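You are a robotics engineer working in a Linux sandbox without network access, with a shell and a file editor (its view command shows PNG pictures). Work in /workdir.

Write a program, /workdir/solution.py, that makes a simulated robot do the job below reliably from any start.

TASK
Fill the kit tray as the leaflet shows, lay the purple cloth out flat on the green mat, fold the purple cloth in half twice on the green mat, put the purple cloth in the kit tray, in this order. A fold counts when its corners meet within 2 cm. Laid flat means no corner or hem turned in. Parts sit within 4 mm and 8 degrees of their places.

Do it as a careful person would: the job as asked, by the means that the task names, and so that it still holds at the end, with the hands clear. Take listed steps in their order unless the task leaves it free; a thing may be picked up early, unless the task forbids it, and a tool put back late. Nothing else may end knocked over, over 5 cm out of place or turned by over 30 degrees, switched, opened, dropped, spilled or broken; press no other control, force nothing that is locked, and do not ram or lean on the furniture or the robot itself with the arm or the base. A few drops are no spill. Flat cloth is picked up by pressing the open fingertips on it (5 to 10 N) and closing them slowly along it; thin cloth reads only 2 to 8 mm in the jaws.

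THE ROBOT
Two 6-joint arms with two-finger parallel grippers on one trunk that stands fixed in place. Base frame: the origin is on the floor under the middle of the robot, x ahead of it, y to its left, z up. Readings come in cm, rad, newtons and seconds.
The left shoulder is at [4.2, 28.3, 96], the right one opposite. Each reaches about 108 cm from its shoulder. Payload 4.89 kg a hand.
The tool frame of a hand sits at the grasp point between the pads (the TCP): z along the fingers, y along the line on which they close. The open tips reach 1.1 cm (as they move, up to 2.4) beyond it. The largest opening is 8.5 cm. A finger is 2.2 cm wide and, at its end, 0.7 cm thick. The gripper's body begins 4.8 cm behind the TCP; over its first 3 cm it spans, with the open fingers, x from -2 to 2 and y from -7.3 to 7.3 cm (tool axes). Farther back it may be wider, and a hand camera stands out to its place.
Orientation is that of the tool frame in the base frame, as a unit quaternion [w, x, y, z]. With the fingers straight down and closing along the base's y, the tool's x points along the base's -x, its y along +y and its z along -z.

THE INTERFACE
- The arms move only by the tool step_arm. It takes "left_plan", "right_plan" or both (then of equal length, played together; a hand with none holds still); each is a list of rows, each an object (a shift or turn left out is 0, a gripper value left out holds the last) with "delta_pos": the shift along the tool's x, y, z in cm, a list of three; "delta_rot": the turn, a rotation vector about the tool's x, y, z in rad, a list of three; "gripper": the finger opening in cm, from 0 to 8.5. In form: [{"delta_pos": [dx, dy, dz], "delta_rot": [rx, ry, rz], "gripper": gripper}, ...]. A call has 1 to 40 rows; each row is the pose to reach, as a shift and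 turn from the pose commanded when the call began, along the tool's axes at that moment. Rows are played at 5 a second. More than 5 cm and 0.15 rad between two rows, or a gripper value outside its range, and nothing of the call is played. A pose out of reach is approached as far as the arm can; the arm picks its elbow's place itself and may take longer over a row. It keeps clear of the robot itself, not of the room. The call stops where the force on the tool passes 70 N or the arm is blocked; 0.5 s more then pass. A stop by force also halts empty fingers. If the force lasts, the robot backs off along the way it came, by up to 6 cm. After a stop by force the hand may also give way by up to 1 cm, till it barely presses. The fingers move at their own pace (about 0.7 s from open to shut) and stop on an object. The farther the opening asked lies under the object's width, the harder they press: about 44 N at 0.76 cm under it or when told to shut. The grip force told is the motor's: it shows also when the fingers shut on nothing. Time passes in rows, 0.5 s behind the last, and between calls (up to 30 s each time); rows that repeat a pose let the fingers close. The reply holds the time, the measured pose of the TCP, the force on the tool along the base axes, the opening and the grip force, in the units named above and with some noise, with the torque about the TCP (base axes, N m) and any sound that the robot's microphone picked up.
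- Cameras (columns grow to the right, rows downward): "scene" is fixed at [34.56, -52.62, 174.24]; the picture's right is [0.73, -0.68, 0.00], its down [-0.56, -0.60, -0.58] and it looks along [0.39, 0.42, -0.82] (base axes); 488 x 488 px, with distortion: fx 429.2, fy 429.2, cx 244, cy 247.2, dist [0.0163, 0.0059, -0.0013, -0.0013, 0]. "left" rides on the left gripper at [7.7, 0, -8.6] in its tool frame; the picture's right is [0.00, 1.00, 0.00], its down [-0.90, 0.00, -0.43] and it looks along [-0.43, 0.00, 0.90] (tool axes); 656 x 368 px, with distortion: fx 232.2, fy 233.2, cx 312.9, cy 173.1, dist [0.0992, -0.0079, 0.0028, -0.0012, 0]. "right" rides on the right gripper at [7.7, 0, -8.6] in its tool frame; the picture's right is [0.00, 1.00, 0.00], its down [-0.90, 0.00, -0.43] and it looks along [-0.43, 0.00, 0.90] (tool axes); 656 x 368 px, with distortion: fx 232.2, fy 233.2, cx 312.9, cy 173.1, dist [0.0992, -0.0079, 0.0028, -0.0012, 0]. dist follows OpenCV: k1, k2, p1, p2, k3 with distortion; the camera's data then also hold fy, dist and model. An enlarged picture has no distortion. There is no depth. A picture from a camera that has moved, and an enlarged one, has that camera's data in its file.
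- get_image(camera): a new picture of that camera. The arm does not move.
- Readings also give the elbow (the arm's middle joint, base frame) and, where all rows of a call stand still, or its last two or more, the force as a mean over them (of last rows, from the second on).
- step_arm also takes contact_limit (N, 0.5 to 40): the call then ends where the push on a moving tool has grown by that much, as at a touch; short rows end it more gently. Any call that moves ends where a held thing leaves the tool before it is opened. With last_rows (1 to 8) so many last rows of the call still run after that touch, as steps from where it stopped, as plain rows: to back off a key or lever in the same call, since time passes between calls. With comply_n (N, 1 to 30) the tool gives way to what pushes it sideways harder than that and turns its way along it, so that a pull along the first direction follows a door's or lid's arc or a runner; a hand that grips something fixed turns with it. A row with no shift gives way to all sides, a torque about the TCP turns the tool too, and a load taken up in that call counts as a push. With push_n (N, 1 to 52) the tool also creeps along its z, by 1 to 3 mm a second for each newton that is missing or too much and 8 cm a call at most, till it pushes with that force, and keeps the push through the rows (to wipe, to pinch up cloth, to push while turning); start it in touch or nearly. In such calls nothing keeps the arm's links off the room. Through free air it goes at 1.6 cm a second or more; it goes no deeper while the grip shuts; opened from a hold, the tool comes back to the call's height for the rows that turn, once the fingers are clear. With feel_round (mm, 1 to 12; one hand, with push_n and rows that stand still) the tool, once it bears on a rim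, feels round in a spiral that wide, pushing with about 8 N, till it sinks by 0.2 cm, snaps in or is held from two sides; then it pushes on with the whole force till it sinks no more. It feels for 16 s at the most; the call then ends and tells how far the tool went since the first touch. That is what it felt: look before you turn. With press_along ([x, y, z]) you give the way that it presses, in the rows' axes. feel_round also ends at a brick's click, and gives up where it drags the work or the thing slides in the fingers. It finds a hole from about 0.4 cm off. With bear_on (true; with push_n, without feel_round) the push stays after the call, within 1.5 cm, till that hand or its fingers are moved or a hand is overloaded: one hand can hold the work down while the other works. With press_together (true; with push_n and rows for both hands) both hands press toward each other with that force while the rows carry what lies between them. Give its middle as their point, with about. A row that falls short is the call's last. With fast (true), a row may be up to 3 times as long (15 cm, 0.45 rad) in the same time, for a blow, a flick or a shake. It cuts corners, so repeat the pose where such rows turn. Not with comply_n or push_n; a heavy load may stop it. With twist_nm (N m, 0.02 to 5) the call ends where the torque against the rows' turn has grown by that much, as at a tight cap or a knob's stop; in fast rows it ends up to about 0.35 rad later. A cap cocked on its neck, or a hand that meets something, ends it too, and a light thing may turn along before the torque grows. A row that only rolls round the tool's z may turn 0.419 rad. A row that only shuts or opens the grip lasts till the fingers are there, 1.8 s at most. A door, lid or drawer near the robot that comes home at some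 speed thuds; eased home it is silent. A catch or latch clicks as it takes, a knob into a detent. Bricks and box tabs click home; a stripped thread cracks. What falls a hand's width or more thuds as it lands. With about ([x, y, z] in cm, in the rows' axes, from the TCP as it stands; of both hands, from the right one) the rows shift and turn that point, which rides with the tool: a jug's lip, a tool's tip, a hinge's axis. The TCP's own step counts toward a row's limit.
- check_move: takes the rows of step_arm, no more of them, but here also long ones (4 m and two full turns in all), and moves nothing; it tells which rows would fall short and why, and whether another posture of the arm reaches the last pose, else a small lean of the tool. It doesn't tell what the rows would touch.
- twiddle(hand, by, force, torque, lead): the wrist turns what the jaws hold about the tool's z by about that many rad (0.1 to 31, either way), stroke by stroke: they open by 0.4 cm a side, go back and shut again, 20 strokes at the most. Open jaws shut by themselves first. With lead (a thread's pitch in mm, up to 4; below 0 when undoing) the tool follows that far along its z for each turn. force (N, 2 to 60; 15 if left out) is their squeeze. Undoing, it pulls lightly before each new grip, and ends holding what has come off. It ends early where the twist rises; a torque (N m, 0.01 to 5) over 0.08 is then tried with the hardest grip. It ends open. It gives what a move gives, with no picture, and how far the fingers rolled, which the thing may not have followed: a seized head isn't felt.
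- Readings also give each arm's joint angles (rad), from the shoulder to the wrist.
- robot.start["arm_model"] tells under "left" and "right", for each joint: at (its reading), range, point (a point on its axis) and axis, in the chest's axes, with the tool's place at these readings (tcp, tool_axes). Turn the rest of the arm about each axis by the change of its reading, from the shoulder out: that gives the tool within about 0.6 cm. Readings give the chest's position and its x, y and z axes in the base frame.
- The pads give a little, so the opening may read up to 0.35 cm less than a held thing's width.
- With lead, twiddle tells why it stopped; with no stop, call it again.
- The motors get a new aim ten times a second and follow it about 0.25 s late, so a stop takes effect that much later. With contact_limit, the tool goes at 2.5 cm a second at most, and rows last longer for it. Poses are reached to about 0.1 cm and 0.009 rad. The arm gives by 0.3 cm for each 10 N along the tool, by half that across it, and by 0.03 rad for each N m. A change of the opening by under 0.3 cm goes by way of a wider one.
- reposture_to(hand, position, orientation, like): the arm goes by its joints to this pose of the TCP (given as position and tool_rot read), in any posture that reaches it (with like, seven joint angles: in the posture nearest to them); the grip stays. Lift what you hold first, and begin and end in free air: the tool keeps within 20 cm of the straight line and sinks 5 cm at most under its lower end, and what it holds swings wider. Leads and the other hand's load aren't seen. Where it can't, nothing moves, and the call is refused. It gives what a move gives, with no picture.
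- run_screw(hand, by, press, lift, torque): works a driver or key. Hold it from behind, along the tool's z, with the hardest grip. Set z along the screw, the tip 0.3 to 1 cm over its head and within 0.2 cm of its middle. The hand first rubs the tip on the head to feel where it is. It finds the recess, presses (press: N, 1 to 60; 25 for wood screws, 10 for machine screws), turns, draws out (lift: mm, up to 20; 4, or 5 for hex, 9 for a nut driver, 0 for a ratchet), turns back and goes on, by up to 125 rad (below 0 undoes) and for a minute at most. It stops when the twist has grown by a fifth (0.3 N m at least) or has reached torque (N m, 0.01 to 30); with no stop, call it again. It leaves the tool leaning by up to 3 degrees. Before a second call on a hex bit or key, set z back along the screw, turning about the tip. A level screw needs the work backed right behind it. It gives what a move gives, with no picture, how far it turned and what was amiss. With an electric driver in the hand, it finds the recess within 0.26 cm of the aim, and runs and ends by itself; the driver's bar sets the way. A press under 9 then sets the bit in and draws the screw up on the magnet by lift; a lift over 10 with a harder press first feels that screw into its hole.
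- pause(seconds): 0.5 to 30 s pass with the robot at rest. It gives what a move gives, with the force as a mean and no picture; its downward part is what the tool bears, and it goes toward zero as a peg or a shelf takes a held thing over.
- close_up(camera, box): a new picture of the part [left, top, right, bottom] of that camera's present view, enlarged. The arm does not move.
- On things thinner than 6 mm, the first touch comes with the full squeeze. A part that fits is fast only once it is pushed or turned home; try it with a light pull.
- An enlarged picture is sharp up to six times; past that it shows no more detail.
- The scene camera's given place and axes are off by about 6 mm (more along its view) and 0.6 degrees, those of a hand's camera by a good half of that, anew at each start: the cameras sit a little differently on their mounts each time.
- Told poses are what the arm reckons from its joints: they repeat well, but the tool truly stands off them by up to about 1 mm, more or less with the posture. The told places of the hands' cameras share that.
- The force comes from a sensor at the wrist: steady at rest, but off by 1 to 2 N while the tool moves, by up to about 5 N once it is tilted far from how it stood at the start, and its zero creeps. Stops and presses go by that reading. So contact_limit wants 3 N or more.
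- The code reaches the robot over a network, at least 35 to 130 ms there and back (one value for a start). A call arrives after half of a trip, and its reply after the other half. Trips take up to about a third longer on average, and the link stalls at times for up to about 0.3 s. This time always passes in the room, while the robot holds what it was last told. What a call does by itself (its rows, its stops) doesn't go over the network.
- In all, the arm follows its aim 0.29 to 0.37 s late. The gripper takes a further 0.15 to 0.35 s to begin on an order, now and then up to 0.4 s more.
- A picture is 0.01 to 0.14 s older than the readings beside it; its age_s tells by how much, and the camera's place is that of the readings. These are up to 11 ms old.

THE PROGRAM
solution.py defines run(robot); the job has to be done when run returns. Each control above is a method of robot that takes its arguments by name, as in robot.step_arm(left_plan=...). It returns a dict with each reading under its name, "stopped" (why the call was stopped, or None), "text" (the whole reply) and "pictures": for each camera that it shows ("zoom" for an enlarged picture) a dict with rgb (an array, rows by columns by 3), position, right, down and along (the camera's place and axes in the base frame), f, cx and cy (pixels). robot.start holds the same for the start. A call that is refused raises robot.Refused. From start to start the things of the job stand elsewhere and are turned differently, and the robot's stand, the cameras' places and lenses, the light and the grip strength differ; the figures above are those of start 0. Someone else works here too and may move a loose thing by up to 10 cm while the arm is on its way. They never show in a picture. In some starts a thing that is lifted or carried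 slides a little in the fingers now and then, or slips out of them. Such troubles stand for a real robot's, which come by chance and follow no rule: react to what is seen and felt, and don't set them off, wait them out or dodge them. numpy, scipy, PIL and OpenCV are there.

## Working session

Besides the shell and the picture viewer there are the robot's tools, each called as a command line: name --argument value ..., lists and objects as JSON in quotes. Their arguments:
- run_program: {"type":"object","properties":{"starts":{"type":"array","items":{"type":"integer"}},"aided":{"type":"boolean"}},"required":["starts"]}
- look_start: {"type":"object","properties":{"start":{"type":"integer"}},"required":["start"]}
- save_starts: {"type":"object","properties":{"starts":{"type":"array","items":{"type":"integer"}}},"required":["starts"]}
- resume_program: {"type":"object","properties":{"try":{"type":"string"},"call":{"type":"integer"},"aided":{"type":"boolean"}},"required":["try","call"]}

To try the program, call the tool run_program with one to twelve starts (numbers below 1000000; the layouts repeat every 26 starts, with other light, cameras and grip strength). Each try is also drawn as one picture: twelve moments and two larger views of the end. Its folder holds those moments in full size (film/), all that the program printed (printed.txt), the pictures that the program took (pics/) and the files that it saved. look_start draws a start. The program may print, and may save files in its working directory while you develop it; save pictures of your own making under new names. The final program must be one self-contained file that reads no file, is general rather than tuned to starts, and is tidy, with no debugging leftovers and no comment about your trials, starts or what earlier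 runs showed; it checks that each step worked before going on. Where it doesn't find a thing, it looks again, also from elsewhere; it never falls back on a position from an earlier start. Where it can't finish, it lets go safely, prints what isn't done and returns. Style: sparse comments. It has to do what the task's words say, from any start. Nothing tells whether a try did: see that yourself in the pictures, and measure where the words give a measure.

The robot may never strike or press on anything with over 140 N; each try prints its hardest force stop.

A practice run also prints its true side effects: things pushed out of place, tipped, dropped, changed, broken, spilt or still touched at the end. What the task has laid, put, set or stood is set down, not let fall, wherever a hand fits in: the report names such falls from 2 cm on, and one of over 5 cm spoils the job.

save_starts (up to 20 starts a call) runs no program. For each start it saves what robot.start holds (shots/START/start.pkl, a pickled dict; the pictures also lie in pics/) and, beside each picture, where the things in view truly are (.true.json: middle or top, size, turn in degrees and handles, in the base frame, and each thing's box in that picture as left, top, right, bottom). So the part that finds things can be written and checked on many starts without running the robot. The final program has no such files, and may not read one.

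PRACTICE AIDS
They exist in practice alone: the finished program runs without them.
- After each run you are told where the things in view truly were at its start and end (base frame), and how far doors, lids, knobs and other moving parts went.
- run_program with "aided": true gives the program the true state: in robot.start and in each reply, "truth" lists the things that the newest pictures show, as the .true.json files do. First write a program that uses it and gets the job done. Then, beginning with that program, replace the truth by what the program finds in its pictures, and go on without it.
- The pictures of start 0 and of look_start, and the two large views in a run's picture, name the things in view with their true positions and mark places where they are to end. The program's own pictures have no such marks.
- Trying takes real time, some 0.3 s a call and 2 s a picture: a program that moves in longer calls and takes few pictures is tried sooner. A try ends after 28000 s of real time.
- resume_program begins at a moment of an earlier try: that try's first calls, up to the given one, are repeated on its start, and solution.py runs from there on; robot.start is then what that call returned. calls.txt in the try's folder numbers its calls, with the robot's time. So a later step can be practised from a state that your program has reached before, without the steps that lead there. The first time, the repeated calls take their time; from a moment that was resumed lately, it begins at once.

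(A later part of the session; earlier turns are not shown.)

```bash
cd /workdir; cat src/fold.py src/cloth_see.py src/t_iron.py src/t_resume.py src/t_f2.py
```

```text
FOLD_BIAS, FOLD_HEIGHT, OVERHANG, SPLAY, FLAP = 0.2, 18.0, 3.1, 0.2, 1.3
EDGE_PATH = ((-2.5, 18), (-2.5, 9), (4, 5), (11, 3), (17.5, 1.2))
APPROACH = ((6, 18, 0.7, 6.5), (5, 4, 0.25, 6.5), (3.5, -4.2, 0.05, 6.5))
SCOOP = ((0.65, -4.2, 0, 6.5), (0.65, -2.3, 0, 6.5), (1.1, -0.8, 0, 6.5), (1.0, 0.1, 0, 6.5))
SHUT = [(1.0 - 0.04 * k, 0.1 + 0.02 * k, 0, 6.5 - 0.65 * k) for k in range(1, 11)]
RIM_PATH = ((-4, 26), (-4, 18), (-3, 13), (2, 11.5), (7, 9), (11, 5.5), (13.5, 3), (15, 1.6))


def is_folded(outline, times):
    """Whether the outline is that of the whole cloth after so many folds with its corners together."""
    return outline.quad()[1] < 0.8 and np.abs(np.sort(outline.sides()) - SIDE / np.array([2, 2, times, times]) - 0.1).max() < 0.75


def jaw_goal(tip, rot, pitch=0.0, grip=None):
    """The pose, pitched forward from rot, that has the tip of the lower finger at a point."""
    half = (grip or 0) / 2
    finger = [0, -half * np.sign(rot[2, 1]), np.sqrt(5.7 ** 2 - (half - 0.5) ** 2) - 3.3]
    rot = turn(pitch * heading(np.pi / 2)) @ rot
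    return tip - rot @ finger, rot, grip


def far_corners(outline):
    corners = outline.quad()[0]
    return np.array(sorted(corners[np.argsort(corners[:, 0])[2:]], key=lambda corner: -corner[1]))


class Folder(Spreader):
    """Folds the cloth and stows it. Once it is double it is taken at the table's edge, where a finger gets under all its layers."""

    def fold_once(self, outline):
        """Lift the cloth by its middle line and lay it down double; the table's edge sweeps its hems back, so that none rolls under."""
        body, ends = self.body, [side_middle(outline, OUTWARD[hand] * np.pi / 2) for hand in HANDS]
        line, grips = angle_of(ends[0] - ends[1]), {}
        for hand, end in zip(HANDS, ends):
            point, yaw = end + (FOLD_BIAS * heading(line + np.pi / 2) - OUTWARD[hand] * 2.2 * heading(line))[:2], line - np.pi * (hand == "left")
            poses = [rot for _, rot in self.pinch_poses(hand, point, yaw, (0,)) if abs(wrap(pose_angles(rot)[0] - yaw)) < 0.1]
            if not poses:
                self.recentre(outline)
                return False
            grips[hand] = point, poses[0]
        self.note('fold', [point for point, _ in grips.values()])  #DBG
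        if len(self.pinch_firmly(grips, {hand: -OUTWARD[hand] * heading(line)[:2] for hand in HANDS})) < 2:
            self.let_go(HANDS, 4.0)
            return False
        self.carry({hand: [(body.p(hand) + (self.level + FOLD_HEIGHT - self.tip(hand)[2]) * UP, None, None)] for hand in HANDS}, speed=12)
        self.carry({hand: [(body.p(hand) + 2 * OUTWARD[hand] * heading(line), None, None)] for hand in HANDS}, speed=1.5, contact_limit=3)
        middle, angle, half, _ = self.pair_now()
        say(body, 'hanging', round(2 * half - np.linalg.norm(grips['left'][0] - grips['right'][0]), 2), truth(body, 'purple cloth')['own_corners'])  #DBG
        path = [np.array([self.edge + x, self.mat[1], self.level + z]) for x, z in EDGE_PATH]
        stations = [(middle + t * (path[0] - middle), t * (np.pi / 2 - angle)) for t in (0.25, 0.5, 0.75)] + [(point, np.pi / 2 - angle) for point in path]
        self.carry({hand: [tip_goal(point + OUTWARD[hand] * (half - 0.25) * heading(angle + swing), turn(swing * UP) @ body.r(hand)) for point, swing in stations] for hand in HANDS}, speed=10)
        say(body, 'laid double')  #DBG
        self.let_go(HANDS, 4.0)
        self.where = self.mat
        return True

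    def to_edge(self, outline, length, lane):
        """Slide the cloth until its near end hangs over; gives its far corners, the left one first, or None."""
        near = side_middle(outline, np.pi)
        way = angle_of(near - side_middle(outline, 0))
        self.slide(near - SLIDE_INSET * heading(way)[:2], way, np.array([self.edge + SLIDE_INSET - OVERHANG, lane]), np.pi)
        for _ in range(3):
            outline = self.look('edge')
            self.note('edge')  #DBG
            corners = far_corners(outline)
            excess = length - OVERHANG - (corners[:, 0] - self.edge)
            log('   excess', np.round(excess, 2))  #DBG
            if np.abs(excess).max() < 0.8:
                return corners
            if outline.quad()[1] > 2.5 or np.abs(excess).max() > 12:
                break
            way = angle_of(corners[0] - corners[1]) - np.pi / 2
            start = corners.mean(0) - (SLIDE_INSET if excess.mean() > 0 else length - 2 * SLIDE_INSET) * heading(way)[:2]
            self.slide(start, way, start + [excess.mean(), 0], 0.0)
        return None

    def jaw_pose(self, hand, y):
        """The flattest orientation, with one finger above the other, in which a hand reaches the table's edge."""
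        toward = -OUTWARD[hand] * SPLAY
        for lean in np.arange(1.2, 0.7, -0.03):
            rot = down_pose(toward - OUTWARD[hand] * np.pi / 2, lean, toward)
            if all(self.body.reach[hand].allows(*jaw_goal(np.array([self.edge - back, y, self.level + z]), rot, pitch, grip)[:2]) for back, z, pitch, grip in (*APPROACH, *SCOOP, SHUT[-1])):
                return rot
        raise Stuck("the table's edge is out of reach")

    def clamp(self, lines):
        """Scoop up the overhanging end at a y for each hand; gives their orientations, or None if one holds nothing."""
        body, rots = self.body, {hand: self.jaw_pose(hand, y) for hand, y in lines.items()}

        def follow(stations, spare=0.0, **options):
            return body.move({hand: [jaw_goal(np.array([self.edge - back - spare, y + OUTWARD[hand] * 0.3 * max(z, 0), self.level + z]), rots[hand], pitch, grip)
                                     for back, z, pitch, grip in stations] for hand, y in lines.items()}, **options)

        if not follow(APPROACH) and any(not follow(SCOOP, spare, speed=2.5, contact_limit=6) for spare in (0, 0.4)):
            follow(SHUT)
            body.step(**{hand + "_plan": [{"gripper": 0.0}] for hand in lines})
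            say(body, 'clamped', truth(body, 'purple cloth')['own_corners'], hands=lines)  #DBG
            if len(self.holding(lines)) == len(lines):
                return rots
        say(body, 'no clamp', hands=lines)  #DBG
        body.step(**{hand + "_plan": [{"gripper": 6.5}] for hand in lines})
        follow(APPROACH[::-1])
        return None

    def drawn_back(self, hand, end, way):
        """How far the far hem now lies short of a point, as the raised hand sees it."""
        outline = cloth_outline(self.body.picture(hand), self.level + 0.1)
        if outline is not None:
            along, across = (outline.points - end) @ way, (outline.points - end) @ [-way[1], way[0]]
            hem = along[(np.abs(across) < 1.0) & (np.abs(along) < 3.0)]
            if len(hem):
                return -np.median(hem)
        return 0.0

    def fold_again(self, outline):
        """Turn the strip to lie toward the robot and carry its near end over on to the far one; False if it was not taken."""
        body, lane = self.body, np.clip(0, self.mat[1] - 8, self.mat[1] + 8)
        if np.ptp(outline.points[:, 1]) > np.ptp(outline.points[:, 0]):
            self.slide(outline.quad()[0].mean(0), angle_of(side_middle(outline, 0) - side_middle(outline, np.pi)), np.array([self.edge + 18, lane]), np.pi / 2)
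            outline = self.look('turned')
        corners = self.to_edge(outline, SIDE, lane)
        if corners is None:
            return False
        across = unit(corners[0] - corners[1])
        way = np.array([across[1], -across[0]])
        ends = {hand: corner - OUTWARD[hand] * 1.8 * across for hand, corner in zip(HANDS, corners)}
        free = {hand: (end[0] - self.edge + SHUT[-1][0]) / way[0] for hand, end in ends.items()}
        starts = {hand: ends[hand] - free[hand] * way for hand in HANDS}
        spans = {hand: 2 * free[hand] - SIDE - FLAP for hand in HANDS}
        rots = self.clamp({hand: start[1] for hand, start in starts.items()})
        if rots is None:
            return False
        last = next((pitch for pitch in np.arange(1.8, 0.4, -0.04) if all(
            body.reach[hand].allows(*jaw_goal(at(starts[hand] + (spans[hand] + 2) * way, self.level + z), rots[hand], pitch)[:2]) for hand in HANDS for z in (1, 6))), 0.4)

        def arc(angles):
            self.carry({hand: [jaw_goal(at(starts[hand] + spans[hand] * (1 - np.cos(angle)) / 2 * way, self.level + 1.3 + 10 * np.sin(angle)), rots[hand], min(0.8 * angle, last))
                               for angle in angles] for hand in HANDS}, speed=8)

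        arc(np.linspace(0.1, np.pi / 2, 7))
        for hand in HANDS:
            spans[hand] -= 2 * self.drawn_back(hand, ends[hand], way)
        say(body, 'top', round(last, 2), np.round([[free[h], ends[h][0], (2 * free[h] - SIDE - FLAP - spans[h]) / 2] for h in HANDS], 2).tolist(), truth(body, 'purple cloth')['own_corners'])  #DBG
        arc(np.linspace(np.pi / 2, np.pi, 7)[1:])
        say(body, 'laid over', truth(body, 'purple cloth')['own_corners'])  #DBG
        self.let_go(HANDS, 4.0)
        return True

    def stow(self, outline):
        """Take the folded cloth by its fold and draw it over the rim into the tray; False if it was not taken."""
        body, corners = self.body, self.to_edge(outline, SIDE / 2, outline.centre[1])
        if corners is None:
            return False
        body.go("left", REST["left"], down_pose(), speed=24)
        tray, y = self.kit.locate("tray"), corners[:, 1].mean()
        rots = self.clamp({"right": y})
        if rots is None:
            return False
        self.carry({"right": [jaw_goal(np.array([self.edge + x, y, self.level + z]), rots["right"], pitch) for x, z, pitch in ((0, 4, 0.5), (3, 10, 1.0), (8, 17, 1.2), (8, 26, 1.2))]}, speed=10)
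        say(body, 'hanging', truth(body, 'purple cloth')['own_corners'], hands=['right'])  #DBG
        save('hang', zoom_at(body, 'scene', self.tip('right') - 8 * UP, 14).rgb)  #DBG
        yaw = wrap(tray.yaw + np.pi / 2 - 0.3, np.pi) + 0.3
        way = heading(yaw - np.pi / 2)
        rim = tray([0, COMPARTMENT, FLOOR]) - TRAY_SIZE[0] / 2 * way
        self.carry({"right": [self.carried("right", rim + s * way + z * UP, yaw) for s, z in RIM_PATH]}, speed=10)
        say(body, 'stowed', round(np.degrees(yaw)), truth(body, 'purple cloth')['own_corners'], hands=['right'])  #DBG
        self.let_go(["right"], 3.0)
        self.where = tray.foot[:2]
        return True

    def in_tray(self):
        tray = self.kit.locate("tray")
        outline = cloth_outline(self.body.picture("right"), self.level + 0.1)
        if outline is None:
            return False
        outline = self.look_closely("right", outline, 'in tray')
        self.note('tray')  #DBG
        return is_folded(outline, 2) and np.abs((outline.points - tray([0, COMPARTMENT, 0])[:2]) @ tray.axes[:2, :2]).max() < 10.9

    def advance(self, outline, folds):
        """Take the next step with the cloth, which has had so many folds; gives their new number, 3 once it is in the tray."""
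        if self.is_flat(outline) and not self.untidy_corners(outline):
            self.trail, self.released, self.failed, self.best, self.stale = None, [], [], 0.0, 0
            if self.on_mat(outline):
                self.rubs = []
                return int(self.fold_once(outline))
            self.recentre(outline)
        elif folds == 1 and is_folded(outline, 1):
            self.note('once')  #DBG
            return 1 + self.fold_again(outline)
        elif folds == 2 and is_folded(outline, 2) and self.on_mat(outline):
            self.note('twice')  #DBG
            return 2 if not self.stow(outline) else 3 * self.in_tray()
        elif folds and outline.points[:, 0].min() < self.edge + 1 and outline.quad()[1] < 1.5:
            start = side_middle(outline, 0) - [SLIDE_INSET, 0]
            self.slide(start, 0.0, start + [7, 0], 0.0)
            return folds
        else:
            if folds and STOP_ON_FAIL:  #DBG
                self.note('failed')  #DBG
                raise Stuck("fold failed")  #DBG
            self.open_further(outline)
        return 0

    def finish(self, folds=0):
        for _ in range(90):
            try:
                folds = self.advance(self.look(), folds)
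            except (Slipped, self.body.robot.Refused):
                self.set_down()
                folds, self.trail, self.released, self.failed = 0, None, [], []
            if folds == 3:
                return
            if time.time() - T0 > LIMIT and not folds:  #DBG
                break  #DBG
        raise Stuck("the purple cloth is not folded and in the tray")


def purple_mask(rgb):
    r, g, b = np.moveaxis(smooth(rgb) + 4, -1, 0)
    mask = cv2.morphologyEx(((b > 1.19 * g) & (r > g) & (b - g > 8)).astype(np.uint8), cv2.MORPH_OPEN, np.ones((3, 3), np.uint8))
    return cv2.morphologyEx(mask, cv2.MORPH_CLOSE, np.ones((3, 3), np.uint8))


class Outline:
    """The cloth's outline on the table, counter-clockwise, with its salient points."""

    def __init__(self, points):
        if cv2.contourArea(points.astype(np.float32), oriented=True) < 0:
            points = points[::-1]
        run = np.concatenate([[0], np.cumsum(np.linalg.norm(np.diff(points, axis=0, append=points[:1]), axis=1))])
        even = np.arange(0, run[-1], 0.1)
        self.points = np.column_stack([np.interp(even, run[:-1], points[:, k], period=run[-1]) for k in (0, 1)])
        contour = self.points.astype(np.float32)
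        moments = cv2.moments(contour)
        self.area = moments["m00"]
        self.centre = np.array([moments["m10"], moments["m01"]]) / self.area
        self.tips = self.find_tips()

    def find_tips(self):
        def sides(span):
            back, ahead = np.roll(self.points, span, 0) - self.points, np.roll(self.points, -span, 0) - self.points
            return np.arctan2(ahead[:, 1], ahead[:, 0]), np.arctan2(back[:, 1], back[:, 0])

        def opening(span):
            ahead, back = sides(span)
            return (back - ahead) % (2 * np.pi)

        wide, close = opening(40), opening(12)
        sharp = 0.6 * wide + 0.4 * close
        tips = []
        for i in np.flatnonzero((sharp == minimum_filter1d(sharp, 71, mode="wrap")) & (sharp < 2.65)):
            tips.append(SimpleNamespace(index=i, point=self.points[i], angle=wide[i], close=close[i], inward=heading(sides(40)[0][i] + wide[i] / 2)[:2]))
        return tips

    def between(self, first, second):
        """How far the outline from one tip to the next lies outside their chord, point by point."""
        part = np.roll(self.points, -first.index, 0)[:(second.index - first.index) % len(self.points)]
        along = unit(second.point - first.point)
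        return (part - first.point) @ np.array([along[1], -along[0]])

    def straight_run(self, tip, way):
        """A place shortly before the end of the straight side that leaves a tip, or None if it is short."""
        order = (tip.index + way * np.arange(min(320, len(self.points) // 2))) % len(self.points)
        part, count = self.points[order], 30
        for count in range(30, len(part), 5):
            along = unit(part[count] - part[10])
            if np.abs((part[10:count] - part[10]) @ np.array([along[1], -along[0]])).max() > 0.8:
                break
        if count < 160:
            return None
        along = way * unit(part[count - 25] - part[count - 60])
        return SimpleNamespace(index=order[count - 35], point=part[count - 35], inward=np.array([-along[1], along[0]]))

    def inside(self, point):
        return cv2.pointPolygonTest(self.points.astype(np.float32), (float(point[0]), float(point[1])), True)

    def quad(self):
        """Corners of the four straight sides that fit best, and the outline's largest step off them."""
        corners = cv2.boxPoints(cv2.minAreaRect(self.points.astype(np.float32))).astype(float)
        if cv2.contourArea(corners.astype(np.float32), oriented=True) < 0:
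            corners = corners[::-1]
        for _ in range(3):
            along = np.array([unit(v) for v in np.roll(corners, -1, 0) - corners])
            off = np.abs(np.einsum("nkj,kj->nk", self.points[:, None] - corners, along[:, ::-1] * [1, -1]))
            lines = []
            for k in range(4):
                near = self.points[off.argmin(1) == k]
                if len(near) < 20:
                    return corners, np.inf
                lines.append(cv2.fitLine(near.astype(np.float32), cv2.DIST_HUBER, 0.2, 0.01, 0.01).ravel().astype(float))
            for k in range(4):
                a, b = lines[k - 1], lines[k]
                steps = np.linalg.lstsq(np.column_stack([a[:2], -b[:2]]), b[2:] - a[2:], rcond=None)[0]
                corners[k] = a[2:] + steps[0] * a[:2]
        return corners, off.min(1).max()

    def sides(self):
        corners = self.quad()[0]
        return np.linalg.norm(corners - np.roll(corners, 1, 0), axis=1)

    def flaws(self):
        """For each corner of the quad, how far the outline near it strays from the straight sides."""
        corners = self.quad()[0]
        across = np.array([unit(v) for v in np.roll(corners, -1, 0) - corners])[:, ::-1] * [1, -1]
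        off = np.abs(np.einsum("nkj,kj->nk", self.points[:, None] - corners, across)).min(1)
        apart = np.linalg.norm(self.points[:, None] - corners, axis=-1)
        return np.array([max(off[apart.argmin(1) == k].max(initial=0), 0.7 * apart[:, k].min()) for k in range(4)])


def cloth_outline(camera, level):
    mask = purple_mask(camera.rgb)
    contours = cv2.findContours(mask, cv2.RETR_EXTERNAL, cv2.CHAIN_APPROX_NONE)[0]
    if not contours:
        return None
    pixels = max(contours, key=cv2.contourArea)[:, 0].astype(float)
    if len(pixels) < 60:
        return None
    outline = Outline(camera.on_level(gaussian_filter1d(pixels, 1.2, axis=0, mode="wrap"), level)[:, :2])
    return outline if outline.area > 30 else None

TILT = 0.035
def tip_reach(opening):
    return np.sqrt(5.7 ** 2 - (opening / 2 - 0.5) ** 2) - 3.3

def iron(w, pin, way, openings, force=4):
    body = w.body
    _, hand, rot = min(((cost + 0.05 * (hand == "right"), hand, rot) for hand in HANDS for cost, rot in w.pinch_poses(hand, pin + 3 * heading(way)[:2], way + np.pi / 2, (0, 15, -15))), key=lambda o: o[0])
    sign = np.sign(rot[:, 1] @ heading(way))
    rot = turn(-TILT * heading(way + np.pi / 2)) @ rot
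    if hand == "right":
        body.go("left", REST["left"], down_pose(), speed=24)
    w.come_down({hand: (pin + sign * openings[0] / 2 * rot[:2, 1], rot)}, openings[0], 0.3 - TIP + tip_reach(openings[0]))
    w.press([hand], force)
    say(body, 'pressed', np.round(np.degrees([pose_angles(rot)[0], np.arccos(-rot[2, 2])])), hands=[hand])
    rows = [{"gripper": float(o), "delta_pos": [0, float(sign * (o - openings[0]) / 2), float(tip_reach(openings[0]) - tip_reach(o))]} for o in openings[1:]]
    body.step(**{hand + "_plan": rows}, push_n=force)
    say(body, 'ironed', truth(body, 'purple cloth')['own_corners'], hands=[hand])
    body.go(hand, body.p(hand) - 4 * body.r(hand)[:, 2], speed=10)

def corner_of(o, sx, sy):
    q = o.quad()[0]
    c = q[np.argmax((q - q.mean(0)) @ [sx, sy])]
    return c, angle_of(c - q.mean(0))

def stamp(w, point, way, force, rows=10):
    body = w.body
    _, hand, rot = min(((cost + 0.05 * (hand == "right"), hand, rot) for hand in HANDS for cost, rot in w.pinch_poses(hand, point, way, (0, 15, -15))), key=lambda o: o[0])
    w.come_down({hand: (point, rot)}, 0.6, 0.3)
    w.press([hand], force)
    body.step(**{hand + "_plan": [{}] * rows}, push_n=force)
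    say(body, 'stamped', truth(body, 'purple cloth')['own_corners'], hands=[hand])
    body.go(hand, body.p(hand) - 4 * body.r(hand)[:, 2], speed=10)
    body.step(**{hand + "_plan": [{}] * 3})
    say(body, 'off', truth(body, 'purple cloth')['own_corners'], hands=[])

def run(robot):
    w, folds = restore(robot)
    body = w.body
    o = w.look(); w.note('start')
    c, a = corner_of(o, 1, 1)
    stamp(w, c - 1.6 * heading(a)[:2], a, 25)
    stamp(w, c - 3.6 * heading(a)[:2], a, 25)
    c, a = corner_of(o, -1, 1)
    point = c - 2.8 * heading(a)[:2]
    rot = min(w.pinch_poses('left', point, a), key=lambda o: o[0])[1]
    w.pinch({'left': (point, rot)})
    body.go('left', body.p('left') + 3 * UP)
    robot.pause(seconds=10)
    say(body, 'held', truth(body, 'purple cloth')['own_corners'], hands=[])
    body.go('left', body.p('left') - 3 * UP)
    w.let_go(['left'])
    o = w.look(); w.note('pinched')
    save('corner', ortho(w.picture[0], c - 2.5 * heading(a)[:2], 6, 0.03))
    iron(w, c - 6.0 * heading(a)[:2], a, np.linspace(0.6, 6.6, 16), 6)
    o = w.look(); w.note('ironed')
    print(open('log.txt').read())

LIMIT = 250
def restore(robot):
    import pickle, glob
    prepare(robot)
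    b = Body(robot)
    now = b.state['time_s']
    d, folds = min(((abs(float(l.split()[1]) - now), d, f) for d, n, f in POINTS for l in open(f'/workdir/runs/{d}/calls.txt') if l.split()[0] == str(n)))[1:]
    log('resumed', d, now)
    b.gains, b.fixes, foot, axes, edge, places, home = pickle.load(open(f'/workdir/runs/{d}/state.pkl', 'rb'))
    pickle.dump((b.gains, b.fixes, foot, axes, edge, places, home), open('state.pkl', 'wb'))
    import shutil, os
    if os.path.exists(f'/workdir/runs/{d}/survey.pkl'):
        shutil.copy(f'/workdir/runs/{d}/survey.pkl', 'survey.pkl')
    kit = Kit(b, Place(foot, axes), edge)
    kit.places = {n: Place(*p) for n, p in places.items()}
    kit.home, kit.packed = Place(*home), ['block', *PARTS]
    w = Folder(kit)
    w.where = w.mat
    return w, folds

def run(robot):
    w, folds = restore(robot)
    try:
        w.finish(folds)
        print('done')
    except Stuck as e:
        print('stuck', e)
POINTS = eval(open('/workdir/tmp/points.txt').read())
STOP_ON_FAIL = True
LIMIT = 0
def run(robot):
    w, folds = restore(robot)
    try:
        w.finish(folds)
        print('done')
    except Stuck as e:
        print('stuck', e)
    print(open('log.txt').read())
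```

```bash
cd /workdir; cat src/kit.py
```

```text
PART_GRIP, BLOCK_GRIP, WALL_GRIP = 5.6, 4.4, 4.0
HOVER = {"tray": 30.0}


def hand_shape(width):
    """Rows of x, y, z and radius, in the tool's frame, that cover the hand at an opening; the pads come first."""
    half, tip = width / 2, np.sqrt(5.7 ** 2 - (width / 2 - 0.5) ** 2) - 3.3
    finger = [(x, half + 0.35, tip - z, 0.45) for x in (-0.7, 0.7) for z in (0.4, 1.6, 2.8)]
    finger += [(0, half + 1.3, tip - 4.4, 1.4), (0, half / 2 + 3.4, -4.5, 1.6), (0, 4.3 + width / 10, -7, 2.2), (0, 1.5, -7, 2.2)]
    return np.array([(x, side * y, z, radius) for x, y, z, radius in finger for side in (1, -1)] + [(7.9, 0, -9.5, 2.2), (0, 0, -11, 4.0), (0, 0, -15, 5.5)])


def thing_shape(name):
    size = SIZES[name]
    if name in PARTS:
        return np.array([[0, 0, z, size[0] / 2] for z in np.linspace(1.5, size[2] - 1, 4)])
    corners = box_corners(size)[:4]
    return np.array([[*point[:2], 2.0, 0.0] for k in range(4) for point in np.linspace(corners[k - 1], corners[k], 16)])


def placed(shape, position, rot):
    return np.column_stack([position + shape[:, :3] @ rot.T, shape[:, 3]])


def moved_with(position, rot, start, end):
    """A pose after it has gone along with a thing from one place to another."""
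    change = end.axes @ start.axes.T
    return end.foot + change @ (position - start.foot), change @ rot


def distances(name, place, points):
    size, local = SIZES[name], place.local(points)
    if name in PARTS:
        beside = np.linalg.norm(local[:, :2], axis=1) - size[0] / 2
    else:
        beside = np.linalg.norm(np.maximum(np.abs(local[:, :2]) - size[:2] / 2, 0), axis=1)
    if name == "tray":
        beside = np.maximum(beside, 10.5 - np.abs(local[:, :2] - [0, COMPARTMENT]).max(1))
    return np.hypot(np.maximum(beside, 0), np.maximum(np.abs(local[:, 2] - size[2] / 2) - size[2] / 2, 0))


class Kit:
    """The right hand's work on the tray, the foam block and the parts."""

    def __init__(self, body, mat, edge):
        self.body, self.reach, self.mat, self.level, self.edge = body, body.reach["right"], mat, mat.foot[2], edge
        self.area = [edge, mat.foot[1] - 85], [edge + 55, mat.foot[1] + 25]
        self.places, self.packed, self.fallen, self.home, self.in_hand = {}, [], set(), None, None

    def pose(self):
        return self.body.p("right"), self.body.r("right")

    def go(self, position=None, rot=None, grip=None, **options):
        return self.body.go("right", position, rot, grip, **options)

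    def open(self, width):
        self.body.step(right_plan=[{"gripper": float(width)}])

    def reaches(self, position, rot):
        return abs(pose_angles(rot)[0]) < 2.7 and all(self.reach.allows(position + z * UP, rot) for z in (0, 8))

    def room(self, spheres, besides=()):
        """The least distance from spheres to the things whose places are known."""
        return min([(distances(name, place, spheres[:, :3]) - spheres[:, 3]).min() for name, place in self.places.items() if name not in besides] + [np.inf])

    def hand_room(self, position, rot, width, besides):
        spheres = placed(hand_shape(width), position, rot)
        return min(self.room(spheres, besides), (spheres[12:, 2] - spheres[12:, 3]).min() - self.level)

    def rise(self):
        position = self.pose()[0]
        if position[2] < self.level + 17:
            self.go(at(position, self.level + 18))

    def hover(self, point, height):
        yaw = self.reach.bearing(point)
        position = at(point[:2] - 3 * heading(yaw)[:2], self.level + height)
        while self.reach.leaning(position, yaw, most=0.5) is None:
            position = position - 2 * heading(yaw)
        self.rise()
        self.go(position, self.reach.leaning(position, yaw), 8.5, speed=24)

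    def loose(self):
        return [name for name in ("block", *PARTS) if name not in self.packed]

    def note(self, name, place):
        """Note a thing's place; what is packed goes along with the tray."""
        if name == "tray" and self.packed:
            place = resting(Place(place.foot, self.places[name].yaw + wrap(place.yaw - self.places[name].yaw, np.pi)), self.mat)
            for packed in self.packed:
                self.places[packed] = Place(*moved_with(self.places[packed].foot, self.places[packed].axes, self.places["tray"], place))
        self.places[name] = place

    def scan(self, names):
        """Take a picture; gives it, and the rough places that it shows for the things."""
        camera, seen = self.body.picture("right"), {}
        for name in names:
            places = spot(camera, name, self.level, *self.area, self.places.get("tray"), name in self.fallen)
            if places:
                seen[name] = places
                log('   scan', versus(self.body, name, places[0]))  #DBG
                if name not in self.places or (name != "tray" and np.linalg.norm(places[0].foot - self.places[name].foot) > 2):
                    self.places[name] = places[0]
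        return camera, seen

    def search(self, names, first=0):
        """Look over the table from one lookout after another until the things have been seen."""
        seen = {}
        for x, y in np.roll([(8, -36), (25, -54), (9, -62), (23, -20)], -first, 0):
            self.hover(np.array([self.edge + x, self.mat.foot[1] + y]), 44)
            seen.update(self.scan(names)[1])
            if len(seen) == len(names):
                break
        return seen

    def locate(self, name, others=()):
        """A thing's exact place, from a picture above it; if it is no longer there it is searched for."""
        rough = self.places.get(name)
        for attempt in range(6):
            rough = rough or self.search([name], attempt).get(name, [None])[0]
            if rough is not None:
                self.hover(rough(SIZES[name][2] / 2 * UP), HOVER.get(name, 20.0))
                camera, seen = self.scan(dict.fromkeys([name, *others]))
                if name in seen and all(np.linalg.norm(place.foot - rough.foot) > 6 for place in seen[name]):
                    rough = seen[name][0]
                    continue
                place = max((measure(camera, name, place, self.mat) for place in seen.get(name, [rough])), key=lambda place: place.support)
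                say(self.body, 'locate', versus(self.body, name, place), hands=[])  #DBG
                if place.support > 0.55:
                    self.note(name, place)
                    return self.places[name]
            rough = None
            self.fallen.add(name)
        raise Stuck(f"the {TITLES[name]} was not found")

    def target(self, name):
        """Where the leaflet has a thing, by the places of the tray and of the block in it."""
        if name == "block":
            return Place(self.places["tray"]([0, SLOT, FLOOR]), self.places["tray"].axes)
        return Place(self.places["block"]([PARTS[name].hole, 0, BLOCK_SIZE[2] - HOLE_DEPTH]), self.places["block"].axes)

    def grip_poses(self, name, place):
        """(cost, lean, position, orientation) of the ways to take a thing that the arm reaches."""
        bearing = self.reach.bearing(place.foot)
        if not place.upright:
            for half in (0, np.pi):
                for lean in np.arange(-0.9, 0.5, 0.15):
                    rot = down_pose(wrap(angle_of(place.axes[:, 2]) + half), lean)
                    position = at(place([0, 0, 3.2]), place.foot[2] - PARTS[name].radius + 0.4) - tip_offset(rot)
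                    if self.reaches(position, rot):
                        yield 0.5 * abs(lean), lean, position, rot
            return
        if name == "block":
            ways = [(place([offset, 0, BLOCK_GRIP]), wrap(place.yaw + half), 0.15 * abs(offset)) for offset in np.arange(-8, 8.1, 2) for half in (0, np.pi)]
        else:
            ways = [(place([0, 0, PART_GRIP]), bearing + off, 0.0) for off in np.arange(-2.1, 2.11, 0.15)]
        for position, yaw, cost in ways:
            for lean in np.arange(0, 0.8, 0.04):
                rot = place.axes @ turn(-place.yaw * UP) @ down_pose(yaw, lean, yaw + np.pi * (np.cos(yaw - bearing) < 0))
                if self.reaches(position, rot):
                    yield cost + 4 * lean + 0.25 * abs(wrap(yaw - bearing)), lean, position, rot
                    break

    def grips(self, name, place):
        """The ways to take a thing at a place for which the hand has room, the best first."""
        found = []
        for cost, lean, position, rot in self.grip_poses(name, place):
            view = self.room(np.column_stack([np.linspace(place.foot + 2 * UP, position + rot @ [7.7, 0, -16], 9)[1:5], np.zeros(4)]), [name])
            for spare in (1.0, 0.6):
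                width = SIZES[name][1] + 2 * spare
                room = self.hand_room(position, rot, width, [name])
                if room > 0.1:
                    found.append(SimpleNamespace(cost=cost + 2 * max(1.5 - room, 0) + 0.4 * max(1.5 - view, 0) - spare, position=position, rot=rot, width=width, lean=lean))
                    break
        return sorted(found, key=lambda grip: grip.cost)

    def direct_grip(self, name, place):
        """The best upright grip with which a thing can go straight to its place in the tray, or None."""
        for grip in self.grips(name, place) if place.upright else ():
            if grip.lean == 0 and (name in PARTS or self.reaches(*moved_with(grip.position, grip.rot, place, self.target(name)))):
                return grip
        return None

    def free_spots(self, name, place, margin):
        """Points of the bare table within easy reach, the nearest to a thing first."""
        points = [np.array([x, y, self.level]) for x in np.arange(self.edge + 6, self.edge + 38, 3.0) for y in self.mat.foot[1] - np.arange(22, 72, 3.0)]
        points = [point for point in points if self.reach.allows(point + 14 * UP, down_pose(), 2.0) and self.room(np.array([[*(point + UP), 0]]), [name]) > margin]
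        tray = self.places["tray"]
        return sorted((point for point in points if (np.abs(tray.local(point))[:2] > TRAY_SIZE[:2] / 2).any()), key=lambda point: np.linalg.norm(point - place.foot))

    def stages(self, name, place, point):
        """The places at a point of the table that bring a thing a step nearer to being packed, the best first."""
        if name == "block":
            return [Place(point, place.yaw + yaw) for yaw in (0, 0.6, -0.6, 1.2, -1.2)]
        if place.upright:
            return [Place(point, place.axes)]
        stood = turn(np.pi / 2 * unit(np.cross(place.axes[:, 2], UP))) @ place.axes
        return [Place(point, turn((self.reach.bearing(point) + off - angle_of(place.axes[:, 2])) * UP) @ stood) for off in (0, 0.6, -0.6)]

    def staging(self, name, place):
        """A grip for a thing that cannot go straight to the tray, and a free place from which it can."""
        grips = self.grips(name, place)
        for margin in (7.0, 4.5, 2.5) if grips else ():
            for point in self.free_spots(name, place, margin + 1.5)[:40]:
                for stage in self.stages(name, place, point):
                    shape = placed(thing_shape(name), stage.foot, stage.axes)
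                    if shape[:, 0].min() < self.edge + 3 or self.room(shape, [name]) < margin:
                        continue
                    for grip in grips:
                        end = moved_with(grip.position, grip.rot, place, stage)
                        if end[1][2, 2] < -0.55 and self.reaches(*end) and self.hand_room(*end, grip.width, [name]) > 1:
                            if self.direct_grip(name, stage):
                                return grip, stage
                            break
        if not place.upright:
            for point in self.free_spots(name, place, 11)[:60]:
                for side in (1.2, -1.2):
                    stage = place.changed(point + PARTS[name].radius * UP - place.foot, (self.reach.bearing(point) + side - angle_of(place.axes[:, 2])) * UP)
                    for grip in grips:
                        end = moved_with(grip.position, grip.rot, place, stage)
                        if self.reaches(*end) and self.hand_room(*end, grip.width, [name]) > 1 and any(later.lean < -0.8 and later.rot[:, 2] @ stage.axes[:, 2] < 0 for later in self.grips(name, stage)):
                            return grip, stage
        raise Stuck(f"no way was found to take the {TITLES[name]}")

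    def look_closely(self, name, place, spans, up_to=np.inf):
        camera = self.body.close_up("right", place(box_corners(SIZES[name] + 2)))
        place = fit_block([camera], place, spans=spans) if name == "block" else fit_part(camera, place, name, up_to, spans)
        say(self.body, 'close look', versus(self.body, name, place), hands=[])  #DBG
        return place

    def pick(self, name, grip):
        """Take a thing, looking again on the way down; False if it has moved or is not in the fingers."""
        planned = self.places[name]
        say(self.body, 'grip', np.round(np.degrees([pose_angles(grip.rot)[0], grip.lean])), round(grip.cost, 2), grip.width, hands=[])  #DBG
        self.go(at(grip.position, self.level + 19), grip.rot, grip.width, speed=24)
        self.go(at(grip.position, self.level + 14))
        place = self.look_closely(name, planned, (0.6, 0.3, 0.12))
        if place.support < 0.45:
            return False
        position, rot = moved_with(grip.position, grip.rot, planned, place)
        self.go(at(position, self.level + 13.5), rot)
        if self.go(position, speed=12, contact_limit=4):
            say(self.body, 'barred', hands=['right'])  #DBG
            return False
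        last = self.look_closely(name, place, (0.4, 0.15), 3.0 if place.upright else np.inf)
        if last.support < 0.35 or np.linalg.norm(last.foot - place.foot) > 0.6:
            return False
        self.open(0)
        say(self.body, 'gripped', hands=['right'])  #DBG
        if not self.holds(name):
            self.open(grip.width)
            return False
        self.places[name], (position, rot) = place, self.pose()
        centred = rot.T @ (place.foot - position) * [1, 0, 1]
        self.in_hand = centred, rot.T @ place.axes
        return True

    def holds(self, name):
        return abs(self.body.opening("right") - SIZES[name][1]) < 0.6

    def carried(self):
        position, rot = self.pose()
        return Place(position + rot @ self.in_hand[0], rot @ self.in_hand[1])

    def look_at_held(self, name, also=np.zeros((0, 3))):
        """Measure how the thing sits in the fingers; gives the picture."""
        expected = self.carried()
        camera = self.body.close_up("right", np.vstack([expected(box_corners(SIZES[name] + [1, 1, 0])), also]))
        if name == "block":
            place = fit_block([camera], expected, loose=(1, 1, 1, 0.1, 0.1, 0.05), spans=(0.8, 0.4, 0.2, 0.1))
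        else:
            place = fit_part(camera, expected, name, 3.0, (0.8, 0.25, 0.1))
        position, rot = self.pose()
        say(self.body, 'held', versus(self.body, name, place), 'moved', np.round(rot.T @ (place.foot - expected.foot), 2), np.round(np.degrees(rot.T @ turn_vector(place.axes @ expected.axes.T)), 1), hands=[])  #DBG
        if place.support > 0.45:
            self.in_hand = rot.T @ (place.foot - position), rot.T @ place.axes
        return camera

    def bring(self, name, place, height, **options):
        """Move the held thing to so high over a place."""
        position, rot = moved_with(*self.pose(), self.carried(), place)
        stopped = self.go(position + height * (place.axes[:, 2] if place.upright else UP), rot, **options)
        if not self.holds(name):
            say(self.body, 'SLIPPED', hands=['right'])  #DBG
            raise Slipped
        return stopped

    def bring_over(self, name, place):
        """Lift the held thing clear of what lies on its way, and carry it over a place."""
        start = self.carried()
        way = np.linspace(start.foot, place.foot, 30)[:, :2]
        near = [other for other in self.places if other != name and np.linalg.norm(way - self.places[other].foot[:2], axis=1).min() < 9 + (SIZES[name][0] + SIZES[other][0]) / 2]
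        top = max([self.level + 4.5] + [self.places[other].foot[2] + SIZES[other][2] for other in near]) + (2.0 if start.upright else 5.0)
        self.bring(name, start, max(top - start.foot[2], 0), speed=12)
        self.bring(name, place, top - place.foot[2], speed=16)

    def release(self, name):
        self.open(SIZES[name][1] + 1.4)
        self.go(at(self.pose()[0], self.level + 15), speed=12)

    def set_down(self, name, place):
        self.bring_over(name, place)
        if name == "block":
            self.look_at_held(name)
        if not self.bring(name, place, 2.5, speed=12, contact_limit=4):
            self.bring(name, place, -1.5, speed=2, contact_limit=3)
        say(self.body, 'set down', np.round(self.carried().foot, 2), hands=['right'])  #DBG
        self.places[name] = place
        self.release(name)

    def feel_in(self, name, place, force):
        """Feel round for the opening on whose rim the held thing stands; gives its height over its place."""
        self.body.step(right_plan=[{}] * 3, push_n=force, feel_round=4)
        say(self.body, 'felt', np.round(place.local(self.carried().foot), 2), hands=['right'])  #DBG
        if not self.holds(name):
            raise Slipped
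        return place.local(self.carried().foot)[2]

    def insert_block(self):
        slot = self.target("block")
        self.bring_over("block", slot)
        self.bring("block", slot, 5.0, speed=10, contact_limit=4)
        self.look_at_held("block")
        self.bring("block", slot, 4.2, speed=6)
        self.bring("block", slot, 4.0)
        lowest = max(TRAY_SIZE[2] - FLOOR + 2.1 - self.in_hand[0][2], -0.3)
        self.bring("block", slot, lowest, speed=2, contact_limit=4)
        height = slot.local(self.carried().foot)[2]
        say(self.body, 'lowered', round(height, 2), hands=['right'])  #DBG
        return height < 1.6 or self.feel_in("block", slot, 8) < 1.6

    def hole_for(self, name):
        """The part's hole, turned so that the fingers close across the block."""
        hole = self.target(name)
        along = self.reach.bearing(hole.foot) + wrap(hole.yaw - self.reach.bearing(hole.foot), np.pi)
        return Place(hole.foot, hole.axes @ turn((self.carried().yaw + along - pose_angles(self.pose()[1])[0] - hole.yaw) * UP))

    def insert_part(self, name):
        hole = self.hole_for(name)
        self.bring_over(name, hole)
        self.bring(name, hole, HOLE_DEPTH + 2.8, speed=10, contact_limit=4)
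        before = self.carried()
        camera = self.look_at_held(name, hole(box_corners(np.array([8, 8, HOLE_DEPTH]))[4:]))
        block = fit_block([camera], self.places["block"], self.loose(), (1, 1, 0, 0, 0, 0.01), (0.4, 0.2, 0.08))
        say(self.body, 'hole', versus(self.body, 'block', block), np.round(block.foot - self.places['block'].foot, 2), hands=[])  #DBG
        if block.support < 0.15 or np.linalg.norm(self.carried().foot - before.foot) > 0.35:
            return False
        self.places["block"] = block
        hole = self.hole_for(name)
        self.bring(name, hole, HOLE_DEPTH + 1.3, speed=6, contact_limit=4)
        self.bring(name, hole, HOLE_DEPTH + 1.1, contact_limit=4)
        self.bring(name, hole, -0.8, speed=2, contact_limit=4)
        height = hole.local(self.carried().foot)[2]
        say(self.body, 'lowered', round(height, 2), hands=['right'])  #DBG
        return height < 0.6 or self.feel_in(name, hole, 10) < 1.3

    def confirm(self, name):
        """Whether the pictures show a thing in its place in the tray."""
        self.places[name] = target = self.target(name)
        if name in PARTS:
            camera = self.body.close_up("right", target(box_corners(SIZES[name] + 2)))
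            say(self.body, 'confirm', shows_part(camera, target, name), versus(self.body, name, target), hands=[])  #DBG
            return shows_part(camera, target, name)
        cameras = []
        for side in (-7, 7):
            self.hover(target.foot + side * heading(self.reach.bearing(target.foot) + np.pi / 2), 22)
            cameras.append(self.body.close_up("right", target(box_corners(BLOCK_SIZE + 2))))
        self.places[name] = place = fit_block(cameras, target, loose=(1, 1, 0.5, 0, 0, 0.1), spans=(0.5, 0.25, 0.1), outer=False)
        say(self.body, 'confirm', versus(self.body, name, place), np.round(target.local(place.foot), 2), hands=[])  #DBG
        return place.support > 0.5 and np.abs(target.local(place.foot)).max() < 0.6

    def missing(self):
        """The parts that are not seen in their holes, from either side."""
        names, block = list(PARTS), self.places["block"].foot
        for side in (7, -7):
            if names:
                self.hover(block + side * heading(self.reach.bearing(block) + np.pi / 2), 26)
                names = [name for name in names if not self.confirm(name)]
        return names

    def pack(self, name):
        for _ in range(10):
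            place = self.locate(name, self.loose())
            grip, stage = self.direct_grip(name, place), None
            if grip is None:
                grip, stage = self.staging(name, place)
            try:
                if not self.pick(name, grip):
                    continue
                if stage is not None:
                    self.set_down(name, stage)
                    continue
                if self.insert_block() if name == "block" else self.insert_part(name):
                    self.release(name)
                    if self.confirm(name):
                        return self.packed.append(name)
                else:
                    self.set_down(name, Place(*moved_with(self.carried().foot, self.carried().axes, Place(*self.pose()), Place(grip.position, grip.rot))))
                self.ready_tray()
            except Slipped:
                self.fallen.add(name)
                del self.places[name]
                self.rise()
                self.body.robot.pause(seconds=2)
        raise Stuck(f"the {TITLES[name]} is not in its place")

    def fill(self):
        self.search(["tray", *self.loose()])
        self.ready_tray()
        self.pack("block")
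        while self.loose():
            if any(name not in self.places for name in self.loose()):
                self.search(self.loose())
            self.pack(min(self.loose(), key=lambda name: min([grip.cost for grip in self.grips(name, self.places[name])] + [50]) if name in self.places else 99))

    def ready_tray(self):
        """Find the tray, and pull it nearer if its holes would lie beyond the upright hand's reach."""
        tray = self.locate("tray", self.loose())
        shifts = sorted((np.array([x, y, 0]) for x in np.arange(-18, 0.1) for y in np.arange(-10, 6.1)), key=np.linalg.norm)
        for margin in (1.5, 0.5):
            for shift in shifts:
                if all(self.reach.allows(tray([x, SLOT, 13.5]) + shift, down_pose(), max(margin, 0.5) if shift.any() else 0.3) for x in (-7.6, 7.82)):
                    outline = placed(thing_shape("tray"), tray.foot + shift, tray.axes)
                    if not shift.any():
                        return
                    if outline[:, 0].min() > self.edge - 6 and self.room(outline, ["tray", *self.packed]) > margin:
                        return self.move_tray(tray.changed(shift))
        raise Stuck("the tray is out of reach")

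    def tray_stations(self, tray, goal, outward):
        """(place, lift) on the tray's way; to get on to the mat, the wall facing outward leads with a corner and is lifted."""
        stations = [(resting(goal, self.mat), 0.0)]
        if overlap(tray, self.mat) > 1 or overlap(goal, self.mat) < -1:
            return stations
        for swing in (0, 0.25, -0.25):
            entry = Place(goal.foot, tray.yaw + swing)
            corners = box_corners(TRAY_SIZE)[:4]
            ahead, own = entry(corners)[:, 1], corners @ heading(outward) > 0
            if ahead[own].max() > ahead[~own].max() + 4.2:
                entry = entry.changed([0, -max(overlap(entry, self.mat) - 2.5, 0), 0])
                return [(tray, 1.2), (entry, 1.2), (resting(entry, self.mat), 0.0)] + stations
        return None

    def wall_grip(self, tray, goal):
        """The best grip on a wall of the tray's large compartment, and the hand's poses from there to the goal."""
        walls = [((x, 0.11 - TRAY_SIZE[1] / 2), -np.pi / 2) for x in (0, -4, 4, -8, 8)]
        walls += [((side * (TRAY_SIZE[0] / 2 - 0.11), y), np.pi * (side < 0)) for side in (1, -1) for y in (2, -2, -6, -10)]
        found, way = [], unit(goal.foot - tray.foot)
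        for point, outward in walls:
            stations = self.tray_stations(tray, goal, outward)
            for yaw in wrap(tray.yaw + outward + np.array([1, -1]) * np.pi / 2) if stations else ():
                for lean in (0, 0.15, 0.3):
                    rot = down_pose(yaw, lean, yaw + np.pi * (np.cos(yaw - self.reach.bearing(tray.foot)) < 0))
                    position = tray([*point, WALL_GRIP - TIP]) - TIP * rot[:, 2]
                    poses = [(position, rot)] + [moved_with(position, rot, tray, place.changed(lift * UP)) for place, lift in stations]
                    room = min(self.hand_room(position, rot, 2.6, ["tray"]), self.hand_room(*poses[-1], 2.6, ["tray", *self.packed]))
                    if room > 0.5 and all(self.reaches(*pose) for pose in poses):
                        lever = abs(np.cross(position - tray([0, 2, 0]), way)[2])
                        found.append((0.05 * lever - way @ heading(tray.yaw + outward) + 0.1 * abs(yaw) + 3 * lean + max(2 - room, 0), poses))
                        break
        if not found:
            raise Stuck("no wall of the tray can be taken")
        return min(found, key=lambda grip: grip[0])[1]

    def move_tray(self, goal):
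        """Take the tray by a wall and slide it to a place on the table."""
        for _ in range(5):
            tray = self.places["tray"]
            if np.linalg.norm(goal.foot - tray.foot) < 1.2 and abs(wrap(goal.yaw - tray.yaw)) < 0.12:
                return
            (position, rot), *poses = self.wall_grip(tray, goal)
            say(self.body, 'wall', np.round(tray.local(position), 1), round(np.degrees(pose_angles(rot)[0])), len(poses), hands=[])  #DBG
            self.go(at(position, self.level + 20), rot, 2.6, speed=24)
            self.go(position + 11 * UP)
            if not self.go(position, contact_limit=4):
                self.open(0)
                say(self.body, 'wall gripped', hands=['right'])  #DBG
                if self.body.opening("right") > 0.1:
                    self.home = self.home or tray
                    self.body.move({"right": [(*pose, None) for pose in poses]}, speed=2.5, contact_limit=15)
                    say(self.body, 'wall moved', hands=['right'])  #DBG
                    self.note("tray", resting(Place(*moved_with(tray.foot, tray.axes, Place(position, rot), Place(*self.pose()))), self.mat))
                self.open(2.6)
            self.locate("tray")
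        raise Stuck("the tray could not be moved")

    def aside(self, tray):
        corners = tray(box_corners(TRAY_SIZE)) - tray.foot
        return Place([self.edge + 3 - corners[:, 0].min(), min(self.mat.foot[1] - 32, -22) - corners[:, 1].max(), self.level], tray.yaw)

    def clear_mat(self):
        """Slide the tray aside so that the cloth has room."""
        self.move_tray(self.aside(self.locate("tray")))

    def put_tray_back(self):
        self.locate("tray")
        self.move_tray(self.home or self.places["tray"])
```

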